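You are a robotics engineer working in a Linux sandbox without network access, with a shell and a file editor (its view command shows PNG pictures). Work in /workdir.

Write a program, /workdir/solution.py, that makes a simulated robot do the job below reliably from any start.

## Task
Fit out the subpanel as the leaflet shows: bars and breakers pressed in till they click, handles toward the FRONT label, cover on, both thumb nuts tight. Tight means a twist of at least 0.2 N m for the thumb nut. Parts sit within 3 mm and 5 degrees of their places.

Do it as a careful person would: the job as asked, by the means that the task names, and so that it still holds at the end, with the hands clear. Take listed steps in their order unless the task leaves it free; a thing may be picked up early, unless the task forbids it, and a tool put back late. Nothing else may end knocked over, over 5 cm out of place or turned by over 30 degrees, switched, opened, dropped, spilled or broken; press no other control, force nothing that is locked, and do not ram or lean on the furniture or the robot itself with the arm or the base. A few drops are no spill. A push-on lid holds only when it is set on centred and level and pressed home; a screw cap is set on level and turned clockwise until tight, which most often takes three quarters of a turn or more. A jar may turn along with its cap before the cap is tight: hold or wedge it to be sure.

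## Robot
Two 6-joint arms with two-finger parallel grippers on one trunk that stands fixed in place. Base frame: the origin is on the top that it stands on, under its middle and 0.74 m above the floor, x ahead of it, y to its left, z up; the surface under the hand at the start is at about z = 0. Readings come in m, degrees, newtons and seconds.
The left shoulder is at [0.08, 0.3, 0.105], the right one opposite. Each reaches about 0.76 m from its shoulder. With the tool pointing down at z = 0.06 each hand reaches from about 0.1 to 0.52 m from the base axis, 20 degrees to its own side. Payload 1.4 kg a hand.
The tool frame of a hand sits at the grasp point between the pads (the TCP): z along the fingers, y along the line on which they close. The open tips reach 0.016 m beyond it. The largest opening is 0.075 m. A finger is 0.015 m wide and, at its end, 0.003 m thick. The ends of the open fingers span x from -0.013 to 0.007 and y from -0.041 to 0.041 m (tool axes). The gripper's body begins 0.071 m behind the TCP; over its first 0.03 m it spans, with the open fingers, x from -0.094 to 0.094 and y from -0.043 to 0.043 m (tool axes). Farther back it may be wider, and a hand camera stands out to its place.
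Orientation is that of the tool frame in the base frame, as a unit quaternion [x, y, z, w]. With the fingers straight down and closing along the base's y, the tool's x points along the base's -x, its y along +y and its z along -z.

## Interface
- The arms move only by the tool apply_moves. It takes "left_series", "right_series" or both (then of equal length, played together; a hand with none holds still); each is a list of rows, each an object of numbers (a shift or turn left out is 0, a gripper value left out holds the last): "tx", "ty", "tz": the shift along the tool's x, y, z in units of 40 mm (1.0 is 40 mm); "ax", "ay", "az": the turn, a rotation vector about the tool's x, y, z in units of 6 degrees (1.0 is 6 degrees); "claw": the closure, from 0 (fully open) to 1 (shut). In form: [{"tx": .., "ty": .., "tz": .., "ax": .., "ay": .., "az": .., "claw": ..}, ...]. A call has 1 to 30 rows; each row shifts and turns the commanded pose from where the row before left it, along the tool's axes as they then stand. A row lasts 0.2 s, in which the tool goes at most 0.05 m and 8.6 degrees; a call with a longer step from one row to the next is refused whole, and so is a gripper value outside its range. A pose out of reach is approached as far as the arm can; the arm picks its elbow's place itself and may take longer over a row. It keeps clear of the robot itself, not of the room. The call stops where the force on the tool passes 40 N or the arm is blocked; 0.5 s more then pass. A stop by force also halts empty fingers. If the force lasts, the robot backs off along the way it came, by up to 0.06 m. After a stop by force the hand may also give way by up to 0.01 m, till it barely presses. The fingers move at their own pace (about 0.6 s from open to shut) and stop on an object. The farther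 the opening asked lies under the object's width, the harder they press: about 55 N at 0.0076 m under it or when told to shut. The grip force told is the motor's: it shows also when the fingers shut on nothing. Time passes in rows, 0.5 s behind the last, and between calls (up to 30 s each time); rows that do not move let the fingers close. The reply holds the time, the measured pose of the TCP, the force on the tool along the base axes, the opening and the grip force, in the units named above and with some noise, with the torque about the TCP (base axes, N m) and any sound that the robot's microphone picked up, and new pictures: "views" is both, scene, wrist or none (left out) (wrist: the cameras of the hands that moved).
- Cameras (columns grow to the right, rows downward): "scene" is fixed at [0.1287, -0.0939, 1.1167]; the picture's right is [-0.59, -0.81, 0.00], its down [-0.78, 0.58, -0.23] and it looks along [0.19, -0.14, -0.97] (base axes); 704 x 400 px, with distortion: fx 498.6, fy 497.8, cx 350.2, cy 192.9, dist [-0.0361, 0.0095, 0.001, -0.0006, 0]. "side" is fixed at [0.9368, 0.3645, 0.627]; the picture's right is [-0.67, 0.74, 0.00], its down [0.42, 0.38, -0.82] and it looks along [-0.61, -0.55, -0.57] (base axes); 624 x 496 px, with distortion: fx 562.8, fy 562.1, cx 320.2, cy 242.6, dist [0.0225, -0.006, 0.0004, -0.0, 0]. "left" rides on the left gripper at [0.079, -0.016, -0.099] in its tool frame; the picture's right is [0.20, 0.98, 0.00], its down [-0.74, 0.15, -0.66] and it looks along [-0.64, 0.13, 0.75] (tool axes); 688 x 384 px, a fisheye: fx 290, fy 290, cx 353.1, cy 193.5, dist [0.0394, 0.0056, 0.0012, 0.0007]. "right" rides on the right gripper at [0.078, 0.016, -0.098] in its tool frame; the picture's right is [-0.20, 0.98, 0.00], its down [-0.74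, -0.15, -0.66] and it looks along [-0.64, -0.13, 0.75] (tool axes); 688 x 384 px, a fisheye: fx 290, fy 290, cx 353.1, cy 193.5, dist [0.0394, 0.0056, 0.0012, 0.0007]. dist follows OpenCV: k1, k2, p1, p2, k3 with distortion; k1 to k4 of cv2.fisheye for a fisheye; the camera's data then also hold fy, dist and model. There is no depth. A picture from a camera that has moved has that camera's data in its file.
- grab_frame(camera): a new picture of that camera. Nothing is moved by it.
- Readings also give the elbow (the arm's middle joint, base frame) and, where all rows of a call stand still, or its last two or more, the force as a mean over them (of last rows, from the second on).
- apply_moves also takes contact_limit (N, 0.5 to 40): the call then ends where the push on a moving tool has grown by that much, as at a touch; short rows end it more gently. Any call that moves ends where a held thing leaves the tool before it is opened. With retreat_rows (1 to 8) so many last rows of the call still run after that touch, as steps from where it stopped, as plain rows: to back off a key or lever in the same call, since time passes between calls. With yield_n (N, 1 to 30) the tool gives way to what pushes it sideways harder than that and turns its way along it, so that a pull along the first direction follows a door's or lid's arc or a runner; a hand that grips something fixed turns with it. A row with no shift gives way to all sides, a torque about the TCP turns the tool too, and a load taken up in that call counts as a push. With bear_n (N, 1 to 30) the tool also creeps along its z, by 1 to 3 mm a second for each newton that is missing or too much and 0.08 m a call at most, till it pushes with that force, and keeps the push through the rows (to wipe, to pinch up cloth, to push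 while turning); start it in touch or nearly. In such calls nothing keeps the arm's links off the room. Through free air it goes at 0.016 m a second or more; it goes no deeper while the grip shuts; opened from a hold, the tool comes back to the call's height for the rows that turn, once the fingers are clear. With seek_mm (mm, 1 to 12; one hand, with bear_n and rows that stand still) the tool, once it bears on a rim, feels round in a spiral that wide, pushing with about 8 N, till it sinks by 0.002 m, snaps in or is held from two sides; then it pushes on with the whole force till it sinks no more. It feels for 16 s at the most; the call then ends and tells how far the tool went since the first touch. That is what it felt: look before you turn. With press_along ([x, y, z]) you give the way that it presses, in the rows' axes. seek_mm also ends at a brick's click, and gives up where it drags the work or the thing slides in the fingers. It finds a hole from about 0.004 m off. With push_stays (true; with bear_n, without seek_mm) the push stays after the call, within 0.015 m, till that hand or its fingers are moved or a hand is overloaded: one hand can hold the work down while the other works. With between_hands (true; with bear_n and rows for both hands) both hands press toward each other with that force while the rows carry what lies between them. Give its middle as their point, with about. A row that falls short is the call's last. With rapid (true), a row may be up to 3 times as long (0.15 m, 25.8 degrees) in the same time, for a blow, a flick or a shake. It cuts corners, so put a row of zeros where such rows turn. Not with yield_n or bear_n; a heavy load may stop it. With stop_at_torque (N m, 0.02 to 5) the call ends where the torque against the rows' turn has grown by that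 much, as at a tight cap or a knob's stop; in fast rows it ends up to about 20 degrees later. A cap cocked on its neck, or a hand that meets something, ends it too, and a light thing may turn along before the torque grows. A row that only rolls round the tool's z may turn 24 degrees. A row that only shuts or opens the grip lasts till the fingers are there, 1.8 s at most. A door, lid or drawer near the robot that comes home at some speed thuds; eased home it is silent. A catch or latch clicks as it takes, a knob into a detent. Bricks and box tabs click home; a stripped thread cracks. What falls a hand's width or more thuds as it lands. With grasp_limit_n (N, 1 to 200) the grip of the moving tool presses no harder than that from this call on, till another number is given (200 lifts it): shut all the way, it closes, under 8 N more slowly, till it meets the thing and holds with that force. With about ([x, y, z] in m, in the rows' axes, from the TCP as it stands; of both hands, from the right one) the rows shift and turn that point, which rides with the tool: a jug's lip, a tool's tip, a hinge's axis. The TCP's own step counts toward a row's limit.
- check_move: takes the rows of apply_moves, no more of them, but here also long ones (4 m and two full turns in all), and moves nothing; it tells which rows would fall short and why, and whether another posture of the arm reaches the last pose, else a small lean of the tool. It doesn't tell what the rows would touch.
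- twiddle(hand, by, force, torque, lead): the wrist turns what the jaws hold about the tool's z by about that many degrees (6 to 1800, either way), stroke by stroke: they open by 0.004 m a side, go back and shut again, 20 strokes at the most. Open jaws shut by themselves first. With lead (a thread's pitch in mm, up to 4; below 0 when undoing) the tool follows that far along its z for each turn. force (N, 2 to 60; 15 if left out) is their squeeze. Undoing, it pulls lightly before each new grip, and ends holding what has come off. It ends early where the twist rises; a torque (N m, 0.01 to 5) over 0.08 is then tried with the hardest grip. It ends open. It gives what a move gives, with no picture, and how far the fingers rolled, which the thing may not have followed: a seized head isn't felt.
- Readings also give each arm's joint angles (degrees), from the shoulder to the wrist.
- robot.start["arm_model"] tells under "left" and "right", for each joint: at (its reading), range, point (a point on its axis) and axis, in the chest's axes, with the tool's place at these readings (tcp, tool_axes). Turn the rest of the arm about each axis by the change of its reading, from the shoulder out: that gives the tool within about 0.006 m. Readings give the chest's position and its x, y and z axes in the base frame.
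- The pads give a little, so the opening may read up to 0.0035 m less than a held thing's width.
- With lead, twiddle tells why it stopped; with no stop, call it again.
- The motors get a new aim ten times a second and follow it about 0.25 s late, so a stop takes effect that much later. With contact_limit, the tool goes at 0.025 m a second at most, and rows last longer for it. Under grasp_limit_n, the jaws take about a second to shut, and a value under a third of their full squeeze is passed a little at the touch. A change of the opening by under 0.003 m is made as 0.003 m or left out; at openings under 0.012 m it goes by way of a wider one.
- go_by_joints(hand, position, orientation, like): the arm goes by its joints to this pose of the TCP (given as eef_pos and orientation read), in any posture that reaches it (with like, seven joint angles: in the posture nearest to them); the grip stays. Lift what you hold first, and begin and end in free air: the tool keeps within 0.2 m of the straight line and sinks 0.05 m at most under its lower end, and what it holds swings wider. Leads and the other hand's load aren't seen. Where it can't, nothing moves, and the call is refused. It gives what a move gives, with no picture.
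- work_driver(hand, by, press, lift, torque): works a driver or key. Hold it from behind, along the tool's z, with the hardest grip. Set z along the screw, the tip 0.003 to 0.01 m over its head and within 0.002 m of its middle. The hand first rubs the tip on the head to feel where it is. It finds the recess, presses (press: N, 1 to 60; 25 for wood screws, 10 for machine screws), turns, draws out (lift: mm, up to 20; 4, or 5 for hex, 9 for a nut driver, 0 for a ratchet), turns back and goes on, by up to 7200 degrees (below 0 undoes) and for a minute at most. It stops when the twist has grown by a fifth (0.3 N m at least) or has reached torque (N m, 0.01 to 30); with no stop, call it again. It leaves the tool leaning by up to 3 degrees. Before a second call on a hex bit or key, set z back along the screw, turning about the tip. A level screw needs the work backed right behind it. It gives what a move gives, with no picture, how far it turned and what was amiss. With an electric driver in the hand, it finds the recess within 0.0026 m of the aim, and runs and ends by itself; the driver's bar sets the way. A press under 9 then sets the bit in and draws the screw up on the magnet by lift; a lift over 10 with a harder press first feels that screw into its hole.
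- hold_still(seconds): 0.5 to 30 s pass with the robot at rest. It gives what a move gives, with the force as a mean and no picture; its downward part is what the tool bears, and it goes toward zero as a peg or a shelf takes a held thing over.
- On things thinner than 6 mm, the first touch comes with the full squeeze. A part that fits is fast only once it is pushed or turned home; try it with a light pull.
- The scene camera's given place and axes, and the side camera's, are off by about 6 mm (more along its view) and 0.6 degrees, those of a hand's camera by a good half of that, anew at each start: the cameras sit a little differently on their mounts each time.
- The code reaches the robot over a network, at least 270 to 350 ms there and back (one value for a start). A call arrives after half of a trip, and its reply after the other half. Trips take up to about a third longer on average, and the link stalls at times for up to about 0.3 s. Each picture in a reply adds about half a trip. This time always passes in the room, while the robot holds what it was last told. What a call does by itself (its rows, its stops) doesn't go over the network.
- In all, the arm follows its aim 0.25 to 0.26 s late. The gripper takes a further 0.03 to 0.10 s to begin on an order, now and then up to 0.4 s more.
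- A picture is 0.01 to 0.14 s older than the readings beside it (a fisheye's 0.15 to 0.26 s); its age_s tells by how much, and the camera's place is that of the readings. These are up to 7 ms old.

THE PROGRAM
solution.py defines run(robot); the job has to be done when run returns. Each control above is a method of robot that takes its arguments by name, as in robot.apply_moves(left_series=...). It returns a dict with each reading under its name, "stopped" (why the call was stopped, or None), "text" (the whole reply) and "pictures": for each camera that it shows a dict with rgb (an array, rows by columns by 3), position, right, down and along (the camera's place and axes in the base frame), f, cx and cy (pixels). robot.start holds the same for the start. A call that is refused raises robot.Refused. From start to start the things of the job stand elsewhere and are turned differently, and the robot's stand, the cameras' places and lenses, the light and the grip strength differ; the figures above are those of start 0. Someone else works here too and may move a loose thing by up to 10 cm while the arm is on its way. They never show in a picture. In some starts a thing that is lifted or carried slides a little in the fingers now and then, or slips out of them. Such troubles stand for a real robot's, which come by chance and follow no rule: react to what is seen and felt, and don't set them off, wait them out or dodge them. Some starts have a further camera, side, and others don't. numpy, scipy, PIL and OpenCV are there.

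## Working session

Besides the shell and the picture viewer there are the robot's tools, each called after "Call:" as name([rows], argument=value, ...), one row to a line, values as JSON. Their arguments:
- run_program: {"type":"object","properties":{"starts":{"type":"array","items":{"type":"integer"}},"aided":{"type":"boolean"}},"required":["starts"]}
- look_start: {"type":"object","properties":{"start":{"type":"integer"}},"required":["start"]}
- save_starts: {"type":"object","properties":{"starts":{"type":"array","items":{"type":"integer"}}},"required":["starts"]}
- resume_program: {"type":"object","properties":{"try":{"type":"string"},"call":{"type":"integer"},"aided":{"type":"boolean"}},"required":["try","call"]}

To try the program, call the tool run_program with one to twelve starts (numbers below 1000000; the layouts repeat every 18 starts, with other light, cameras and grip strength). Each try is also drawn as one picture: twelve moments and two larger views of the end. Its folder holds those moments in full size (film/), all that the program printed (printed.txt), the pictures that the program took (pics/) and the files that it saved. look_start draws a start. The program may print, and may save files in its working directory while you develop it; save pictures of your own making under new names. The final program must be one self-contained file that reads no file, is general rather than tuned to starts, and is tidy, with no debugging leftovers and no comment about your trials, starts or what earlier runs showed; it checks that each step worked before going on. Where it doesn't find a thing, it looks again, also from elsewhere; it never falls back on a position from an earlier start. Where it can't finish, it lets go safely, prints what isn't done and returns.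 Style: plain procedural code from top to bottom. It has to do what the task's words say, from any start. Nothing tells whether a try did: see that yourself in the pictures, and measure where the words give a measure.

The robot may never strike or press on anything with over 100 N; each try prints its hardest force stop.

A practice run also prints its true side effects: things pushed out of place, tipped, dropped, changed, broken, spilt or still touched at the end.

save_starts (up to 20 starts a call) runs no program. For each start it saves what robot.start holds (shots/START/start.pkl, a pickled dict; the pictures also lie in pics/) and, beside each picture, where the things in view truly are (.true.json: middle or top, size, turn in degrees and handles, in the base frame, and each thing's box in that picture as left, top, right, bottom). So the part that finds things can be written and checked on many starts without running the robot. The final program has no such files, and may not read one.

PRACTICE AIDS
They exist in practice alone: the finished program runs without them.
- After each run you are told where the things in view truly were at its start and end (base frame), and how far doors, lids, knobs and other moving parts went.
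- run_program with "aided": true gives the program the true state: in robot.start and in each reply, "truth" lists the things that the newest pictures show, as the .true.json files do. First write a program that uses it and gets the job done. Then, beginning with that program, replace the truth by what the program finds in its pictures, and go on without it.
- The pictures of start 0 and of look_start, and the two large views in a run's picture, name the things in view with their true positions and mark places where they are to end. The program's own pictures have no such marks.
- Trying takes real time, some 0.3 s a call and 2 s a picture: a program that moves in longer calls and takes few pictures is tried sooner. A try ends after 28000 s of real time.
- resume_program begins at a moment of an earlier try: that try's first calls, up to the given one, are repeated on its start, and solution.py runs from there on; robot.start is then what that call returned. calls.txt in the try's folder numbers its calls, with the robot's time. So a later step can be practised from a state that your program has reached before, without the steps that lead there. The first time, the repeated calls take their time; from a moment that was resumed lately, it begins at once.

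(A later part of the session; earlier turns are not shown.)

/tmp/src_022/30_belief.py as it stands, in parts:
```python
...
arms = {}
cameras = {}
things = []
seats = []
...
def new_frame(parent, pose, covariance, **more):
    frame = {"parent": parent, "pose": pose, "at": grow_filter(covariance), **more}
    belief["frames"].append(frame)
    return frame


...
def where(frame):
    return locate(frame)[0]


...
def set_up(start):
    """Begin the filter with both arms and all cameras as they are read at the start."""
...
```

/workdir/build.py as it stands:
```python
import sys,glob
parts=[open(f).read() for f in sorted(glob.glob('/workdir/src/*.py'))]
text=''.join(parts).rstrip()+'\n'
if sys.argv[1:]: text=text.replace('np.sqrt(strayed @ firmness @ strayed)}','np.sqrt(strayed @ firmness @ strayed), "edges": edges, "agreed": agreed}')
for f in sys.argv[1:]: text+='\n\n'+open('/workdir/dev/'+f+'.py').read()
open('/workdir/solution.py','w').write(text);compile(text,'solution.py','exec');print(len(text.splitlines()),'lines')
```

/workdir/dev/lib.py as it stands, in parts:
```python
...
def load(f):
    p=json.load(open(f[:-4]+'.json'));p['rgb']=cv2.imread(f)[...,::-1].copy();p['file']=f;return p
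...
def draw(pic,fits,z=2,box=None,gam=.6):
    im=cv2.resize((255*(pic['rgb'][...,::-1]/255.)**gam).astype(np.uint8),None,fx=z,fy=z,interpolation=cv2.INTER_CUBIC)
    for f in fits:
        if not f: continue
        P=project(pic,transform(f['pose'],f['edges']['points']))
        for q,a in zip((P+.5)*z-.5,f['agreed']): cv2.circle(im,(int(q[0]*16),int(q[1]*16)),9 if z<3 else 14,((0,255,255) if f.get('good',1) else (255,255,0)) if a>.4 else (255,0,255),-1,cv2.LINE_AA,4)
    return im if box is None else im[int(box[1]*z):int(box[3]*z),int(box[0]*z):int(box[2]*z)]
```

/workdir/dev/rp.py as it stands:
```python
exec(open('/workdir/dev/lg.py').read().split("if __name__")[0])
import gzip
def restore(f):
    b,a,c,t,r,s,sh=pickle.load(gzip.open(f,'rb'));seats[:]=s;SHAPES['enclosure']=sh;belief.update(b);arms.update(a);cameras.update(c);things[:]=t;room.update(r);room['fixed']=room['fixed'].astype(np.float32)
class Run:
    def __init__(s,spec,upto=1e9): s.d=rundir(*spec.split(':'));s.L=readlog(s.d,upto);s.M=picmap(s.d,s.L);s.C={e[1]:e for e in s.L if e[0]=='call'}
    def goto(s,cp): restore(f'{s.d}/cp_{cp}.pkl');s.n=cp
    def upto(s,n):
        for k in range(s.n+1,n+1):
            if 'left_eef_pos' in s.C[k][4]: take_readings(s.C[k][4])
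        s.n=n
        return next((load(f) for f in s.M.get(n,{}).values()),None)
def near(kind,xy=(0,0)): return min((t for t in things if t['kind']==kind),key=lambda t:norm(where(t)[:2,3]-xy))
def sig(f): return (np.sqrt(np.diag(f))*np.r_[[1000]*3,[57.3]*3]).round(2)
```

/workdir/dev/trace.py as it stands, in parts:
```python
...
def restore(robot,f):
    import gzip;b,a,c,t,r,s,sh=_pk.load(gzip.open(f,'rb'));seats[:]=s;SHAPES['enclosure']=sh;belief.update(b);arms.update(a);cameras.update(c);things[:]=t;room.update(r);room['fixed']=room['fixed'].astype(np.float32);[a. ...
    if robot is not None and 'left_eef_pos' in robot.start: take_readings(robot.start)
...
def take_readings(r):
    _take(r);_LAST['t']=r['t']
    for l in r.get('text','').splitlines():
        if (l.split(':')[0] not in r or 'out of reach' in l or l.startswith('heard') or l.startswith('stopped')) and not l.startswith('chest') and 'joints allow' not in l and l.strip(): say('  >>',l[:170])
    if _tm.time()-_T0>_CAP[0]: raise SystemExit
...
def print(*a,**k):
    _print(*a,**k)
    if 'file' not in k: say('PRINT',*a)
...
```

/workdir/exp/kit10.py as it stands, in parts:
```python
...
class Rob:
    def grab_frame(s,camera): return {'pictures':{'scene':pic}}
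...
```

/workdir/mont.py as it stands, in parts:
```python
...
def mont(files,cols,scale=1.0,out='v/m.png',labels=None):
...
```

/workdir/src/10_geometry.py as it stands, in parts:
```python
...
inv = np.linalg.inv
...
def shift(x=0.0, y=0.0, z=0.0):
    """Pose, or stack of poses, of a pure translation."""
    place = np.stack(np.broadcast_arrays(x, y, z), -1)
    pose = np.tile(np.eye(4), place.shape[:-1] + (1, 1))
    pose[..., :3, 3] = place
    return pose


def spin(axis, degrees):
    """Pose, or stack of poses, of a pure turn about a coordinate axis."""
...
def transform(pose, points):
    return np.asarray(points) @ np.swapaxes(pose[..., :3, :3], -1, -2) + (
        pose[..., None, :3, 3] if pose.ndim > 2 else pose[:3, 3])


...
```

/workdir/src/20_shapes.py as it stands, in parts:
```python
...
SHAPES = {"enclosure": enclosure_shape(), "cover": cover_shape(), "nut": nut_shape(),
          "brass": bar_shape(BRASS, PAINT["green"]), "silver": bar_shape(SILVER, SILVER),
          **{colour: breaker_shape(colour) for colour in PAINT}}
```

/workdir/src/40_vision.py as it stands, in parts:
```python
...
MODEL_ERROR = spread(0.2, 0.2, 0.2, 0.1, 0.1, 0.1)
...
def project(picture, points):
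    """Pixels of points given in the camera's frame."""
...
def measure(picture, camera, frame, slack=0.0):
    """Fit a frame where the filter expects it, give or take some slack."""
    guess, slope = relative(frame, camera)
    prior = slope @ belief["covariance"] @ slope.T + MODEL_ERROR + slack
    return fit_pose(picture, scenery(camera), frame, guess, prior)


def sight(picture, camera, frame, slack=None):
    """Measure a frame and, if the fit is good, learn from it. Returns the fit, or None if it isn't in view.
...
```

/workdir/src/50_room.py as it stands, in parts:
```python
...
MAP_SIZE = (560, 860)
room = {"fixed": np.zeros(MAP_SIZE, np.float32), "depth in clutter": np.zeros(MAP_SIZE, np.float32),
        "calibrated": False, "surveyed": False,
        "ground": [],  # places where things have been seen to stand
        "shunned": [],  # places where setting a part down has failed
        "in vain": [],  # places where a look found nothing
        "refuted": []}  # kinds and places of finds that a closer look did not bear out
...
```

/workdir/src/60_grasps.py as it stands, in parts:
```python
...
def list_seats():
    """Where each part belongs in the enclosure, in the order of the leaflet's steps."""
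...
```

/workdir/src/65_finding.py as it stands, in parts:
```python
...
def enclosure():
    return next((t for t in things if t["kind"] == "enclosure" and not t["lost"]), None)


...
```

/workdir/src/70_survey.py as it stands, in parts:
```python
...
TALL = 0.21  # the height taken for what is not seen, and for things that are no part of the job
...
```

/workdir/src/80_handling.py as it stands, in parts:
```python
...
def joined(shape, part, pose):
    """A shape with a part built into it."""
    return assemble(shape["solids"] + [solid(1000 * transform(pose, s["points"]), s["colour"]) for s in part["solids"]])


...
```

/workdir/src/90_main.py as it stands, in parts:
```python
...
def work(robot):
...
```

View /workdir/v/m1.png

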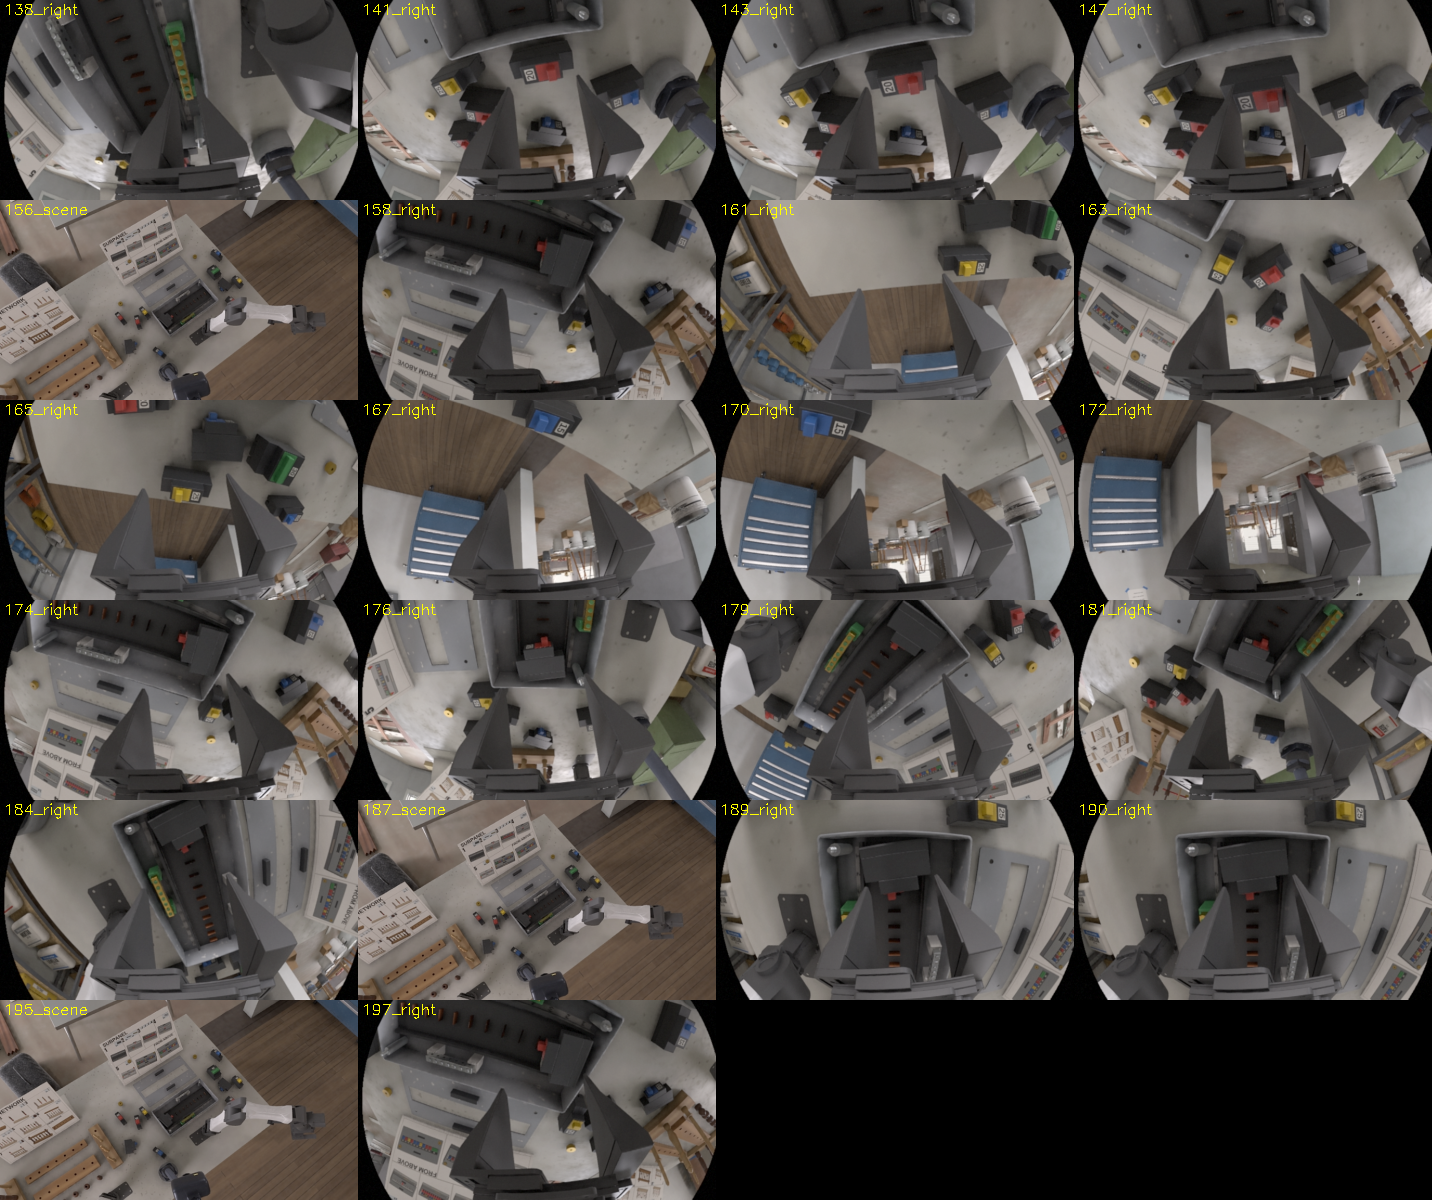

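```bash
cd /workdir && cat dev/resume.py; ls dev; sed -n 112,128p runs/039_start101/calls.txt; sed -n 1,120p src/40_vision.py; cat src/20_shapes.py | sed -n 40,125p
```

```text
restore(robot,open('/workdir/dev/resume.txt').read().strip())
SHAPES['cover']=cover_shape()
for t in things:
    if t['kind']=='cover': t['shape']=SHAPES['cover']
work(robot)
for arm in arms.values(): attempt(robot,park,arm)
aided.py
calls.py
drops.py
drops2.py
ed.py
fm.py
hm.py
hooks.py
lg.py
lib.py
lint.py
ps.py
quick.py
replay.py
resume.py
resume.txt
resume_work.py
rp.py
test1.py
test10.py
test11.py
test12.py
test2.py
test3.py
test4.py
test5.py
test6.py
test7.py
test8.py
test9.py
trace.py
track.py
tv.py
112 362.2 s apply_moves
113 363.2 s apply_moves
114 365.7 s apply_moves
115 367.1 s apply_moves
116 369.0 s apply_moves
117 370.1 s apply_moves
118 372.6 s apply_moves
119 374.1 s apply_moves
120 375.5 s apply_moves
121 377.1 s apply_moves
122 378.1 s go_by_joints
123 385.0 s apply_moves
124 386.2 s apply_moves
125 386.5 s grab_frame
126 394.7 s apply_moves
127 395.7 s apply_moves
128 407.6 s apply_moves
# ---------------------------------------------------------------- seeing

MODEL_ERROR = spread(0.2, 0.2, 0.2, 0.1, 0.1, 0.1)
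FISHEYE_RADIUS = 335
GOOD_FIT, SURE_FIT = 0.42, 0.52


def project(picture, points):
    """Pixels of points given in the camera's frame."""
    x, y, z = np.moveaxis(np.asarray(points), -1, 0)
    k = picture["dist"]
    if picture["model"] == "fisheye":
        radius = np.hypot(x, y) + 1e-12
        angle = np.arctan2(radius, z)
        t = angle * angle
        scale = angle * (1 + t * (k[0] + t * (k[1] + t * (k[2] + t * k[3])))) / radius
        u, v = x * scale, y * scale
    else:
        a, b = np.clip(x / np.maximum(z, 1e-3), -2, 2), np.clip(y / np.maximum(z, 1e-3), -2, 2)
        r = a * a + b * b
        scale = 1 + r * (k[0] + r * (k[1] + r * k[4]))
        u = a * scale + 2 * k[2] * a * b + k[3] * (r + 2 * a * a)
        v = b * scale + k[2] * (r + 2 * b * b) + 2 * k[3] * a * b
    return np.stack([picture["f"] * u + picture["cx"], picture["fy"] * v + picture["cy"]], -1)


def sight_lines(picture, pixels):
    """Unit rays, in the camera's frame, through pixels."""
    centre, focal = np.array([picture["cx"], picture["cy"]]), np.array([picture["f"], picture["fy"]])
    flat = (pixels - centre) / focal
    for _ in range(4):
        if picture["model"] == "fisheye":
            angle = norm(flat, axis=-1, keepdims=True)
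            rays = np.concatenate([flat * np.sinc(angle / np.pi), np.cos(angle)], -1)
        else:
            rays = np.concatenate([flat, np.ones_like(flat[..., :1])], -1)
        flat = flat + 0.93 * (pixels - project(picture, rays)) / focal
    return rays / norm(rays, axis=-1, keepdims=True)


def in_picture(picture, pixels, margin=4):
    height, width = picture["rgb"].shape[:2]
    u, v = np.moveaxis(pixels, -1, 0)
    inside = (u > margin) & (u < width - 1 - margin) & (v > margin) & (v < height - 1 - margin)
    if picture["model"] == "fisheye":
        inside &= np.hypot(u - picture["cx"], v - picture["cy"]) < FISHEYE_RADIUS - margin
    return inside


def scenery(camera, without=()):
    """The grippers and the known things, each with its pose in the camera; and the table's pose there."""
    from_base = inv(where(camera))
    frames = [f for f in [*arms.values(), *things] if not f.get("lost") and not any(f is w for w in without)]
    return {"table": from_base, "bodies": [(frame, from_base @ where(frame)) for frame in frames]}


def cast(scene, rays):
    """For each ray: the distance to what it meets, which body and solid that is, its colour and its normal."""
    up = scene["table"][:3, Z]
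    depth = (up @ scene["table"][:3, 3]) / np.minimum(rays @ up, -1e-3) + 2e-4
    body, part = np.full(len(rays), -1), np.full(len(rays), -1)
    colour, normal = np.tile(np.array(TABLE, float), (len(rays), 1)), np.tile(up, (len(rays), 1))
    for number, (frame, pose) in enumerate(scene["bodies"]):
        shape, eye = frame["shape"], inv(pose)[:3, 3]
        local = rays @ pose[:3, :3]
        near = np.flatnonzero(passes_near(local, (shape["middle"] - eye)[None], shape["radius"])[:, 0])
        hits = passes_near(local[near], shape["middles"] - eye, shape["radii"])
        for k in np.flatnonzero(hits.any(0)):
            planes, i = shape["solids"][k]["planes"], near[hits[:, k]]
            rate = local[i] @ planes[:, :3].T + 1e-12
            reach = -(planes[:, :3] @ eye + planes[:, 3]) / rate
            entries = np.where(rate < 0, reach, -np.inf)
            entry = entries.max(1)
            met = (entry < np.where(rate > 0, reach, np.inf).min(1)) & (entry > 0) & (entry < depth[i])
            i = i[met]
            depth[i], body[i], part[i], colour[i] = entry[met], number, k, shape["solids"][k]["colour"]
            normal[i] = planes[entries[met].argmax(1), :3] @ pose[:3, :3].T
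    return depth, body, part, colour, normal


def passes_near(rays, centres, radii):
    """Which rays meet which spheres."""
    outside = (centres ** 2).sum(1) - radii ** 2
    return rays @ centres.T > np.where(outside > 0, np.sqrt(np.abs(outside)), -9.0)


def outline(picture, scene, frame, pose, gap=3.0):
    """Points on the frame's edges that should show in the picture, with the change of colour across each.

    Where that change is slight or one side is a mirror, its sign can't be foretold. Brass keeps only its hue,
    and silver only that it is bluer than the table where it faces up.
    """
    shape = frame["shape"]
    scene = {"table": scene["table"], "bodies": [(frame, pose)] + [b for b in scene["bodies"] if b[0] is not frame]}
    ends = project(picture, transform(pose, shape["edges"]))
    lengths = norm(ends[:, 1] - ends[:, 0], axis=1)
    counts = np.clip(np.round(lengths / gap), lengths > 0.7, 150).astype(int)
    edge = np.repeat(np.arange(len(counts)), counts)
    along = (np.arange(len(edge)) - np.repeat(np.cumsum(counts) - counts, counts) + 0.5) / counts[edge]
    span = shape["edges"][edge, 1] - shape["edges"][edge, 0]
    points = shape["edges"][edge, 0] + span * along[:, None]
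    seen = transform(pose, points)
    pixels = project(picture, seen)
    inside = in_picture(picture, pixels) & (seen[:, Z] > 0.01)
    points, span, seen, pixels, edge = (a[inside] for a in (points, span, seen, pixels, edge))
    across = (project(picture, transform(pose, points + span * 1e-3)) - pixels)[:, ::-1] * (1, -1)
    across /= norm(across, axis=1, keepdims=True) + 1e-12
    step = 1.2 if picture["model"] == "fisheye" else 0.6
    rays = sight_lines(picture, np.concatenate([pixels - step * across, pixels + step * across, pixels]))
    depth, body, part, colour, normal = (a.reshape(3, len(points), *a.shape[1:]) for a in cast(scene, rays))
    distance = norm(seen, axis=1)
    own = (body[:2] == 0) & (part[:2] == shape["owner"][edge])
    grippers = [k for k, (other, _) in enumerate(scene["bodies"]) if k and "joints" in other]
    shown = (depth[2] > distance - 0.0012) & own.any(0) & (own | (depth[:2] > distance - 0.012)).all(0)
    shown &= ~np.isin(body, grippers).any(0)
    mirror, upward = (colour[:2] == SILVER).all(-1), normal @ scene["table"][:3, Z]
    rim = mirror.any(0) & ((body[0] != body[1]) | (part[0] != part[1]))
    bluer = np.diff(1.0 * (mirror & (upward[:2] > 0.7)), axis=0)[0] * ((body[:2] < 0) | mirror).all(0)
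    bluer *= shape["radii"][shape["owner"][edge]] > 0.01
    repainted = (np.abs(colour[0] - colour[1]).max(1) > 10) | (body[0] != body[1]) | rim
    return {"solids": solids, "points": points, "middle": middle, "radius": norm(points - middle, axis=1).max(),
            "edges": np.concatenate([s["edges"] for s in solids]),
            "owner": np.concatenate([[k] * len(s["edges"]) for k, s in enumerate(solids)]),
            "middles": np.array([s["middle"] for s in solids]), "radii": np.array([s["radius"] for s in solids])}


def enclosure_shape():
    solids = [box((-167, 167), (-84, 84), (0, 4.4), (68, 68, 70)),
              box((-157, 157), (-37.5, 37.5), (4.4, 10), BLACK),
              box((-152, 152), (-53.7, -45), (4.4, 4.6), (100, 97, 92))]
    for k in range(12):
        x = (k - 5.5) * SLOT_PITCH
        solids.append(box((x - 1.1, x + 1.1), (-9, 9), (10, 20.3), COPPER))
    rail = ((37.5, 4.4), (37.5, 17.1), (39.5, 21.8), (44, 21.8), (44, 4.4))
    for s, colour in ((-1, (50, 150, 70)), (1, WHITE)):
        solids += [box((-168, 168), (s * 82.1, s * 84.9), (0, 52), STEEL),
                   box((s * 165.2, s * 168), (-84.9, 84.9), (0, 52), STEEL),
                   solid([(x, s * y, z) for x in (-157.8, 157.8) for y, z in rail], BLACK),
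                   post(s * 150, s * 64, 7.4, (4.4, 52), STEEL),
                   post(s * 150, s * 64, 3.1, (52, 66), SILVER)]
        for end in (-1, 1):
            x, y = s * 30 + end * 36.3, s * 62
            length = (x - 8.4, x + 8.4)
            solids += [box(length, (y - 8.7, y + 8.7), (4.4, 30.2), colour),
                       box((x + end * 4, x + end * 8.4), (y - 8.7, y + 8.7), (30.2, 35), colour),
                       box(length, (y - 8.7, y - 5.3), (30.2, 35), colour),
                       box(length, (y + 5.3, y + 8.7), (30.2, 35), colour)]
    return assemble(solids)


def breaker_shape(colour):
    slots = (-SLOT_PITCH / 2, SLOT_PITCH / 2) if colour == "green" else (0.0,)
    extra = slots[-1]
    half = 11.8 + extra
    walls = [[(-half, 13), (-half, 2), (2 - half, 0)]]
    for x in slots:
        walls += [[(x + s * 1.5, 13), (x + s * 1.5, 2.5), (x + s * 3, 0)] for s in (-1, 1)]
    walls.append([(half, 13), (half, 2), (half - 2, 0)])
    feet = [solid([(x, y, z) for x, z in a + b for y in (-37, 37)], BLACK) for a, b in zip(walls[::2], walls[1::2])]
    return assemble(feet + [box((-half, half), (-37, 37), (13, 40), BLACK),
                            box((-half, half), (-21.9, 21.9), (40, 56.1), BLACK),
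                            box((-10.5 - extra, 10.5 + extra), (-19.2, 5.5), (56.1, 56.4), PAINT[colour]),
                            box((-7 - extra, 7 + extra), (-14.6, -6.2), (56.1, 65.8), PAINT[colour]),
                            box((-7.5, 7.5), (7.8, 18.7), (56.1, 56.4), WHITE)])


def bar_shape(metal, screws):
    solids = [box((-40, 40), (-4.9, 4.9), (0, 14.5), metal)]
    for x in np.arange(-3, 4) * 11.1:
        solids += [post(x, 0, 3.2, (14.5, 16.5), screws, 8),
                   solid([(x + a, y, 6.3 + b) for a, b in circle(2.05, 8) for y in (-5, 5)], (25, 25, 25))]
    return assemble(solids)


def cover_shape():
    solids = []
    for s in (-1, 1):
        solids += [box((-170, 170), (s * 23.1, s * 87), (0, 3), STEEL),
                   box((s * 154, s * 170), (-23.1, 23.1), (0, 3), STEEL),
                   box((-29.2, 29.2), (s * 52.6, s * 63.6), (3, 17.8), BLACK)]
    return assemble(solids)


def nut_shape():
    return assemble([post(0, 0, 12.55, (4.5, 16), BRASS, 18), post(0, 0, 7, (0, 4.5), BRASS),
                     post(0, 0, 2.7, (-0.1, 16.1), (20, 15, 5))])


# Sections of a finger in the tool frame: z, the span in x, and the span in y from its pad outward.
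FINGER_SECTIONS = ((15.6, (-5.4, 6.5), (0.0, 2.7)), (-9.0, (-26.2, 6.2), (0.5, 7.1)),
                   (-43.5, (-58.7, 6.8), (3.2, 20.6)), (-60.0, (-94.0, 7.5), (3.2, 24.0)))


def gripper_shape(width):
    solids = [box((-94, 12), (-66, 66), (-95, -57), FINGER)]
    for s in (-1, 1):
        sections = [[(x, s * (500 * width + y), z) for x in xs for y in ys] for z, xs, ys in FINGER_SECTIONS]
        solids += [solid(a + b, FINGER) for a, b in zip(sections, sections[1:])]
    return assemble(solids)


SHAPES = {"enclosure": enclosure_shape(), "cover": cover_shape(), "nut": nut_shape(),
          "brass": bar_shape(BRASS, PAINT["green"]), "silver": bar_shape(SILVER, SILVER),
          **{colour: breaker_shape(colour) for colour in PAINT}}
```

```bash
cd /workdir && cat > dev/resume.py <<'EOF'
st=dict(robot.start);st['pictures']={}
for c in ('scene','left','right'): st['pictures'][c]=robot.grab_frame(camera=c)['pictures'][c]
set_up(st);seats[:]=list_seats();room['fixed']=np.full(MAP_SIZE,TALL,np.float32)
for hand,arm in arms.items(): sight(st['pictures'][hand],cameras[hand],arm)
for s in seats[:2]: s.update(part=True,done=True);SHAPES['enclosure']=joined(SHAPES['enclosure'],SHAPES[s['kind']],s['pose'])
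thing=new_frame(None,shift(0.216,-0.078,0.03)@spin(Z,-88),MODEL_ERROR,kind='red',shape=SHAPES['red'],lost=True,seated=False,failures=[]);thing['fell at']=np.array([0.216,-0.078]);things.append(thing)
_CAP[0]=800
work(robot)
EOF
cp dev/resume.py dev/resume_fresh101.py; python build.py hooks trace
```

```text
2680 lines
```

Call:
resume_program(try="039_start101", call=124)

```text
start 101: the program ran to its end; ended at 1164 s after 250 calls; force stops 0; side effects: none; picture: runs/040_start101/film.png
truly, at the start (base frame, m): subpanel enclosure middle [0.236, -0.282, 0.033], turned -89.0 degrees; panel cover middle [0.445, -0.29, 0.01], turned -90.0 degrees; brass ground bar middle [0.416, -0.047, 0.008], turned -97.0 degrees; silver neutral bar middle [0.393, -0.523, 0.008], turned -71.0 degrees; green double breaker middle [0.311, -0.546, 0.033], turned -90.0 degrees; red twenty amp breaker middle [0.216, -0.078, 0.033], turned -88.0 degrees; red twenty amp breaker middle [0.106, -0.508, 0.033], turned -81.0 degrees; blue fifteen amp breaker middle [0.109, -0.021, 0.033], turned -73.0 degrees; yellow twenty five amp breaker middle [0.339, -0.081, 0.033], turned -86.0 degrees; blue fifteen amp breaker middle [0.214, -0.541, 0.012], turned -88.0 degrees; blue fifteen amp breaker middle [0.229, 0.08, 0.012], turned 55.0 degrees; red twenty amp breaker middle [0.316, -0.023, 0.033], turned -109.0 degrees; yellow twenty five amp breaker middle [0.183, -0.617, 0.033], turned -90.0 degrees; red twenty amp breaker middle [0.39, 0.042, 0.033], turned -86.0 degrees; blue fifteen amp breaker middle [0.393, -0.632, 0.033], turned -81.0 degrees; thumb nut middle [0.469, -0.002, 0.008], turned -118.0 degrees
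truly, at the end (base frame, m): subpanel enclosure middle [0.236, -0.282, 0.033], turned -89.0 degrees; panel cover middle [0.445, -0.29, 0.01], turned -90.0 degrees; brass ground bar middle [0.173, -0.253, 0.038], turned -89.0 degrees; silver neutral bar middle [0.298, -0.311, 0.038], turned -89.0 degrees; green double breaker middle [0.311, -0.546, 0.033], turned -90.0 degrees; red twenty amp breaker middle [0.237, -0.165, 0.033], turned 1.0 degrees; red twenty amp breaker middle [0.238, -0.396, 0.043], turned -89.0 degrees; blue fifteen amp breaker middle [0.109, -0.021, 0.033], turned -73.0 degrees; yellow twenty five amp breaker middle [0.339, -0.081, 0.033], turned -86.0 degrees; blue fifteen amp breaker middle [0.214, -0.541, 0.012], turned -88.0 degrees; blue fifteen amp breaker middle [0.229, 0.08, 0.012], turned 55.0 degrees; red twenty amp breaker middle [0.234, -0.219, 0.043], turned -89.0 degrees; yellow twenty five amp breaker middle [0.237, -0.371, 0.043], turned -89.0 degrees; red twenty amp breaker middle [0.39, 0.042, 0.033], turned -86.0 degrees; blue fifteen amp breaker middle [0.393, -0.632, 0.033], turned -81.0 degrees; thumb nut middle [0.469, -0.002, 0.008], turned -118.0 degrees
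Setback: something is in the way of the red part
```

```bash
cd /workdir && python dev/tv.py 040 | cut -c1-900; grep -n "found\|recover\|survey" runs/040_start101/trace.txt | cut -c1-150
```

```text
040_start101 |3 SURVEY 159:blue red yellow real 638 |159 re0R >3 !173:something is in way of red >4 |193 re0R >11 |219 ye0R >10 |247 ye0R CAP END real 801 cpu 164 t 1164

1:[3] == survey ['blue', 'cover', 'green', 'nut', 'red', 'yellow', 'enclosure']
2:[4] found enclosure enclosure 0 0 [ 236 -277] su 0.55 sc 0.81
3:[4] found cover cover 0 0 [ 444 -285] su 0.75 sc 1.27
5:[23] found nut nut 0 0 [467   2] su 0.91 sc 0.94
6:[23] found red red 0 0 [388  47] su 0.89 sc 0.34
8:[25] found blue blue 0 0 [104 -18] su 0.92 sc 0.80
10:[27] found red red 0 0 [314 -19] su 0.77 sc 0.26
12:[29] found nut nut 0 0 [ 467 -520] su 0.93 sc 1.00
13:[29] found blue blue 0 0 [ 394 -629] su 0.77 sc 0.63
15:[31] found yellow yellow 0 0 [ 186 -615] su 0.86 sc 0.56
17:[33] found green green 0 0 [ 313 -543] su 0.80 sc 0.65
19:[37] found blue blue 2 2 [224  84] su 0.77 sc 0.86
20:[37] found yellow yellow 0 0 [337 -76] su 0.85 sc 0.56
25:[49] found red red 0 0 [ 105 -506] su 0.82 sc 0.56
26:[49] found blue blue 2 2 [ 215 -539] su 0.77 sc 0.64
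69:[159] surveyed, missing ['blue', 'red', 'yellow'] real 638
```

```bash
cd /workdir && sed -n 1,100p runs/040_start101/trace.txt | cut -c1-120 | paste - - - | cut -c1-260; sed -n 1,40p src/20_shapes.py; grep -n "def list_seats" -A22 src/*.py
```

```text
[3] == survey ['blue', 'cover', 'green', 'nut', 'red', 'yellow', 'enclosure']	[4] found enclosure enclosure 0 0 [ 236 -277] su 0.55 sc 0.81	[4] found cover cover 0 0 [ 444 -285] su 0.75 sc 1.27
[21]   inspect [339. -51.] 0	[23] found nut nut 0 0 [467   2] su 0.91 sc 0.94	[23] found red red 0 0 [388  47] su 0.89 sc 0.34
[23]   inspect [112. -18.] 0	[25] found blue blue 0 0 [104 -18] su 0.92 sc 0.80	[25]   inspect [216. -78.] 0
[27] found red red 0 0 [314 -19] su 0.77 sc 0.26	[27]   inspect [ 460. -521.] 0	[29] found nut nut 0 0 [ 467 -520] su 0.93 sc 1.00
[29] found blue blue 0 0 [ 394 -629] su 0.77 sc 0.63	[29]   inspect [  92. -595.] 0	[31] found yellow yellow 0 0 [ 186 -615] su 0.86 sc 0.56
[31]   inspect [ 213. -536.] 0	[33] found green green 0 0 [ 313 -543] su 0.80 sc 0.65	[33]   inspect [227.  84.] 0
[37] found blue blue 2 2 [224  84] su 0.77 sc 0.86	[37] found yellow yellow 0 0 [337 -76] su 0.85 sc 0.56	[37]   inspect [348.  45.] 0
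[39]   inspect [ 287. -505.] 0	[43]   inspect [ 368. -600.] 0	[47]   inspect [  87. -596.] 60
[49] found red red 0 0 [ 105 -506] su 0.82 sc 0.56	[49] found blue blue 2 2 [ 215 -539] su 0.77 sc 0.64	[49]   inspect [ 213. -536.] 60
[51]   inspect [  95. -264.] 60	[55]   inspect [  95. -389.] 60	[56]   >> left hand out of reach, approached as far as the arm can: row 4 (row 4: the arm would meet the other arm; shor
[57]   inspect [311. -58.] 60	[63]   inspect [ 470. -389.] 60	[65]   inspect [ 345. -264.] 60
[67]   inspect [ 220. -389.] 60	[69]   inspect [ 345. -389.] 60	[71]   inspect [ 220. -264.] 60
[73]   inspect [ 470. -139.] 60	[75]   inspect [220. -14.] 60	[77]   inspect [ 345. -139.] 60
[79]   inspect [ 470. -264.] 60	[81]   inspect [  95. -139.] 60	[83]   inspect [ 220. -139.] 60
[85]   inspect [ 220. -639.] 60	[87]   inspect [ 444. -697.] 60	[91]   inspect [  85. -598.] -60
[93]   inspect [  94. -389.] -60	[97]   inspect [  94. -264.] -60	[99]   inspect [311. -58.] -60
[104]   inspect [ 94. 111.] -60	[109]   inspect [ 568. -698.] -60	[113]   inspect [469. 111.] -60
[117]   inspect [ 219. -264.] -60	[121]   inspect [ 344. -264.] -60	[123]   inspect [ 344. -389.] -60
[125]   inspect [ 469. -389.] -60	[127]   inspect [ 344. -514.] -60	[129]   inspect [ 219. -389.] -60
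[131]   inspect [ 469. -139.] -60	[133]   inspect [ 469. -264.] -60	[135]   inspect [ 219. -139.] -60
[137]   inspect [  94. -139.] -60	[139]   inspect [219. -14.] -60	[141]   inspect [ 344. -139.] -60
[143]   inspect [ 448. -692.] -60	[145]   inspect [ 219. -639.] -60	[147]   inspect [ 344. -639.] -60
[149]   inspect [344. 111.] -60	[153]   inspect [ 219. -514.] -60	[159] surveyed, missing ['blue', 'red', 'yellow'] real 638
[159] == red st0 [314 -17] right g1/0 cost 0.5 real 639 cpu 152 t 978	[162]   look red 0.90/1.9/815	[164]   look red 0.85/1.6/949
[165]   down [-0.7, 0.2, 0.0, -0.2, 0.1, -0.1]	[166]   width 0.0435	[168]   look red 0.88/0.3/925
[168]  goal 3 in hand [0.3, -0.0, -1.0, 0.2, -0.2, -0.0]	[170]   look red 0.74/1.5/861 enc 0.64/1.2/1705	[172]   look red 0.75/0.8/841 enc 0.66/1.8/1810
[172]   off [0.1, -1.1, -1.3, -0.3, -0.2, -0.1]	[173] PRINT Setback: something is in the way of the red part	[173] == draw back
[176]   look red 0.67/1.0/855	[176]  goal 4 in hand [0.6, -0.0, -1.3, 0.4, 0.0, -0.0]	[179]   look red 0.76/0.4/853 enc 0.66/1.6/2182
[181]   look red 0.68/0.3/827 enc 0.70/1.4/2279	[181]   off [0.7, 0.6, 1.0, -0.3, 0.3, 0.2]	[183]   look red 0.85/0.9/727 enc 0.70/1.4/2701
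[183]   off [0.0, 1.1, -1.2, -0.1, 0.2, -0.3]	[185]   bear [0, 0, -4] F [-0.2, -0.2, 3.3] off [-0.5, -0.4, 0.1, 0.0, 0.0, 0.1]	[185]   off [-0.5, -0.4, 0.1, 0.0, 0.0, 0.1]
[186]   bear [0, 0, -1] F [-1.4, -0.3, -1.0] off [-0.3, 0.2, 0.6, 0.0, -0.2, 0.1]	[190]   >> heard: snap	[193]   look red 0.85/0.5/569 enc 0.69/1.4/2549
[193]   off [-0.1, 0.3, 0.2, 0.4, 0.1, 0.2]	[193] == red st0 [ 104 -507] right g0/0 cost 0.2 real 700 cpu 156 t 1046	[195]   look red 0.94/2.1/855
[197]   look red 0.89/1.8/949	[198]   down [-0.4, -0.2, 0.4, 0.2, -0.3, 0.2]	[199]   width 0.0435
[201]   look red 0.85/1.1/966		
# ---------------------------------------------------------------- shapes
# A part's frame: x to the right along the panel, y to the rear, z up from its underside.

TABLE, STEEL, SILVER, BLACK = (150, 146, 135), (122, 125, 132), (138, 140, 146), (42, 42, 44)
WHITE, BRASS, COPPER, FINGER = (188, 183, 173), (125, 92, 25), (110, 45, 20), (62, 62, 63)
PAINT = {"red": (170, 35, 28), "blue": (30, 75, 150), "yellow": (185, 150, 20), "green": (45, 125, 55)}
SLOT_PITCH = 25.4
BREAKER_ROW = ("green", "red", "red", "blue", "yellow", "blue", "blue", "red", "yellow", "red", "blue")


def solid(corners, colour):
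    """A convex solid from its corners."""
    points = np.array(corners, float) / 1000
    hull = ConvexHull(points)
    planes, face = np.unique(np.round(hull.equations, 5) + 0.0, axis=0, return_inverse=True)
    edges = {tuple(sorted(np.delete(triangle, k))) for i, triangle in enumerate(hull.simplices)
             for k in range(3) if face[i] != face[hull.neighbors[i, k]]}
    middle = (points.max(0) + points.min(0)) / 2
    return {"points": points, "planes": planes, "edges": points[np.array(sorted(edges))], "middle": middle,
            "radius": norm(points - middle, axis=1).max(), "colour": np.array(colour, float)}


def box(xs, ys, zs, colour):
    return solid(list(itertools.product(xs, ys, zs)), colour)


def circle(radius, corners):
    angles = np.arange(corners) * 2 * np.pi / corners
    return radius * np.c_[np.cos(angles), np.sin(angles)]


def post(x, y, radius, zs, colour, corners=12):
    return solid([(x + a, y + b, z) for a, b in circle(radius, corners) for z in zs], colour)


def assemble(solids):
    """A shape made of convex solids, with the arrays that drawing it needs."""
    points = np.concatenate([s["points"] for s in solids])
    middle = (points.max(0) + points.min(0)) / 2
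    return {"solids": solids, "points": points, "middle": middle, "radius": norm(points - middle, axis=1).max(),
src/60_grasps.py:52:def list_seats():
src/60_grasps.py-53-    """Where each part belongs in the enclosure, in the order of the leaflet's steps."""
src/60_grasps.py-54-    places = [("brass", 0, shift(-0.03, -0.062, 0.0302)), ("silver", 0, shift(0.03, 0.062, 0.0302))]
src/60_grasps.py-55-    slots = 0
src/60_grasps.py-56-    for colour in BREAKER_ROW:
src/60_grasps.py-57-        wide = 2 if colour == "green" else 1
src/60_grasps.py-58-        places.append((colour, 1, shift((slots + wide / 2 - 6) * SLOT_PITCH / 1000, 0, 0.01)))
src/60_grasps.py-59-        slots += wide
src/60_grasps.py-60-    places += [("cover", 2, shift(z=0.052)), *(("nut", 3, shift(s * 0.15, s * 0.064, 0.055)) for s in (-1, 1))]
src/60_grasps.py-61-    return [{"kind": kind, "step": step, "pose": pose, "part": None, "done": False, "failures": []}
src/60_grasps.py-62-            for kind, step, pose in places]
src/60_grasps.py-63-
src/60_grasps.py-64-
src/60_grasps.py-65-GRASPS = {kind: [{**grasp, "number": number} for number, grasp in enumerate(grasps_for(kind))]
src/60_grasps.py-66-          for kind in SHAPES if kind != "enclosure"}
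src/60_grasps.py-67-
src/60_grasps.py-68-
```

```bash
cd /workdir && head -3 runs/040_start101/calls.txt; tail -2 runs/040_start101/calls.txt; grep -n grab runs/040_start101/calls.txt | tail -4
```

```text
1 1.2 s go_by_joints
2 8.1 s apply_moves
3 9.3 s apply_moves
373 1161.4 s apply_moves
374 1163.9 s apply_moves
128:128 388.3 s grab_frame
171:171 576.9 s grab_frame
215:215 739.8 s grab_frame
283:283 977.9 s grab_frame
```

```bash
cd /workdir && cat > dev/resume.py <<'EOF'
restore(robot,'/workdir/runs/040_start101/cp_159.pkl')
thing=new_frame(None,shift(0.216,-0.078,0.03)@spin(Z,-88),MODEL_ERROR,kind='red',shape=SHAPES['red'],lost=True,seated=False,failures=[]);thing['fell at']=np.array([0.216,-0.078]);things.append(thing)
_CAP[0]=420
room['surveyed']=False
work(robot)
EOF
cp dev/resume.py dev/resume_101b.py
```

```text
(no output)
```

Call:
resume_program(try="040_start101", call=283)

```text
start 101: the program ran to its end; ended at 1212 s after 63 calls; force stops 0; side effects: none; picture: runs/041_start101/film.png
truly, at the start (base frame, m): subpanel enclosure middle [0.236, -0.282, 0.033], turned -89.0 degrees; panel cover middle [0.445, -0.29, 0.01], turned -90.0 degrees; brass ground bar middle [0.416, -0.047, 0.008], turned -97.0 degrees; silver neutral bar middle [0.393, -0.523, 0.008], turned -71.0 degrees; green double breaker middle [0.311, -0.546, 0.033], turned -90.0 degrees; red twenty amp breaker middle [0.216, -0.078, 0.033], turned -88.0 degrees; red twenty amp breaker middle [0.106, -0.508, 0.033], turned -81.0 degrees; blue fifteen amp breaker middle [0.109, -0.021, 0.033], turned -73.0 degrees; yellow twenty five amp breaker middle [0.339, -0.081, 0.033], turned -86.0 degrees; blue fifteen amp breaker middle [0.214, -0.541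, 0.012], turned -88.0 degrees; blue fifteen amp breaker middle [0.229, 0.08, 0.012], turned 55.0 degrees; red twenty amp breaker middle [0.316, -0.023, 0.033], turned -109.0 degrees; yellow twenty five amp breaker middle [0.183, -0.617, 0.033], turned -90.0 degrees; red twenty amp breaker middle [0.39, 0.042, 0.033], turned -86.0 degrees; blue fifteen amp breaker middle [0.393, -0.632, 0.033], turned -81.0 degrees; thumb nut middle [0.469, -0.002, 0.008], turned -118.0 degrees
truly, at the end (base frame, m): subpanel enclosure middle [0.236, -0.282, 0.033], turned -89.0 degrees; panel cover middle [0.445, -0.29, 0.01], turned -90.0 degrees; brass ground bar middle [0.173, -0.253, 0.038], turned -89.0 degrees; silver neutral bar middle [0.298, -0.311, 0.038], turned -89.0 degrees; green double breaker middle [0.311, -0.546, 0.033], turned -90.0 degrees; red twenty amp breaker middle [0.236, -0.159, 0.033], turned 1.0 degrees; red twenty amp breaker middle [0.106, -0.508, 0.033], turned -81.0 degrees; blue fifteen amp breaker middle [0.109, -0.021, 0.033], turned -73.0 degrees; yellow twenty five amp breaker middle [0.339, -0.081, 0.033], turned -86.0 degrees; blue fifteen amp breaker middle [0.214, -0.541, 0.012], turned -88.0 degrees; blue fifteen amp breaker middle [0.229, 0.08, 0.012], turned 55.0 degrees; red twenty amp breaker middle [0.316, -0.023, 0.033], turned -109.0 degrees; yellow twenty five amp breaker middle [0.183, -0.617, 0.033], turned -90.0 degrees; red twenty amp breaker middle [0.39, 0.042, 0.033], turned -86.0 degrees; blue fifteen amp breaker middle [0.393, -0.632, 0.033], turned -81.0 degrees; thumb nut middle [0.469, -0.002, 0.008], turned -118.0 degrees
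Setback: the red part is not seen where it should be
```

```bash
cd /workdir && cat runs/041_start101/trace.txt | cut -c1-150; ls runs/041_start101
```

```text
[0] == survey ['blue', 'red', 'yellow']
[1]   inspect [304. -49.] 0
[4]   inspect [  90. -594.] 0
[6]   inspect [ 178. -565.] 0
[8]   inspect [ 538. -660.] 0
[10]   inspect [216. -78.] 0
[12]   inspect [ 423. -654.] 0
[25] == recover red 6 score 0.63 up [1.0, -0.0, -0.3] [ 233. -153.   35.]
[28] surveyed, missing [] real 329
[28] == red st2 [ 226 -120] right g65/0 cost 4.4 real 330 cpu 24 t 1079
[30]   look red 0.27/2.9/256 BAD
[31]   look red 0.33/3.6/389 BAD
[31] LOST red [ 225. -120.   45.]
[31] PRINT Setback: the red part is not seen where it should be
[31] == draw back
[34] == survey ['blue', 'red', 'yellow']
[36]   inspect [309. -49.] 0
[39]   inspect [  88. -596.] 0
[41]   inspect [ 538. -659.] 0
[43]   inspect [ 178. -570.] 0
[45]   inspect [216. -78.] 0
[47]   inspect [ 418. -655.] 0
[59] == recover red 6 score 0.63 up [1.0, -0.0, -0.3] [ 234. -155.   36.]
[62] surveyed, missing [] real 419
[62] == red st2 [ 227 -121] right g33/6 cost 5.3 real 419 cpu 49 t 1203
[63] CAP
[63] END real 423 cpu 49 t 1211
calls.txt
cp_0.pkl
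cp_25.pkl
cp_28.pkl
cp_31.pkl
cp_34.pkl
cp_59.pkl
cp_62.pkl
cp_63.pkl
film
film.png
log.pkl
pics
printed.txt
solution.py
trace.txt
```

```bash
cd /workdir && cat > exp/f101.py <<'EOF'
exec(open('/workdir/dev/rp.py').read())
R=Run('041:101');R.goto(25)
P=[t for t in things if t['kind']=='red' and t['lost']][0]
R.goto(28);P=[t for t in things if t.get('fallen')][0];pose=where(P);print(mm(inv(where(enclosure()))@pose))
R.goto(0);ims=[];lab=[]
R.goto(28)
for n in range(13,32):
    for k in range(max(n-1,1),n+1):
        if 'left_eef_pos' in R.C[k][4]: take_readings(R.C[k][4])
    if n not in R.M: continue
    cam,f=next(iter(R.M[n].items()))
    if cam=='scene': continue
    pic=load(f);sight(pic,cameras[cam],enclosure())
    fit=measure(pic,cameras[cam],P)
    if not fit: continue
    m=project(pic,transform(fit['pose'],P['shape']['middle']));r=75;m=np.clip(m,(r*1.3,r),(688-r*1.3,384-r));b=(m[0]-r*1.3,m[1]-r,m[0]+r*1.3,m[1]+r)
    ims+=[draw(pic,[],1.8,b),draw(pic,[fit],1.8,b)];lab+=[f"{n} {fit['support']:.2f} {fit['count']:.0f}"]*2
mont(ims,4,1,'v/m1.png',lab)
EOF
OMP_NUM_THREADS=1 python exp/f101.py
```

```text
[-160.23   -5.57   44.56 -136.7   -10.37  -97.13]
```

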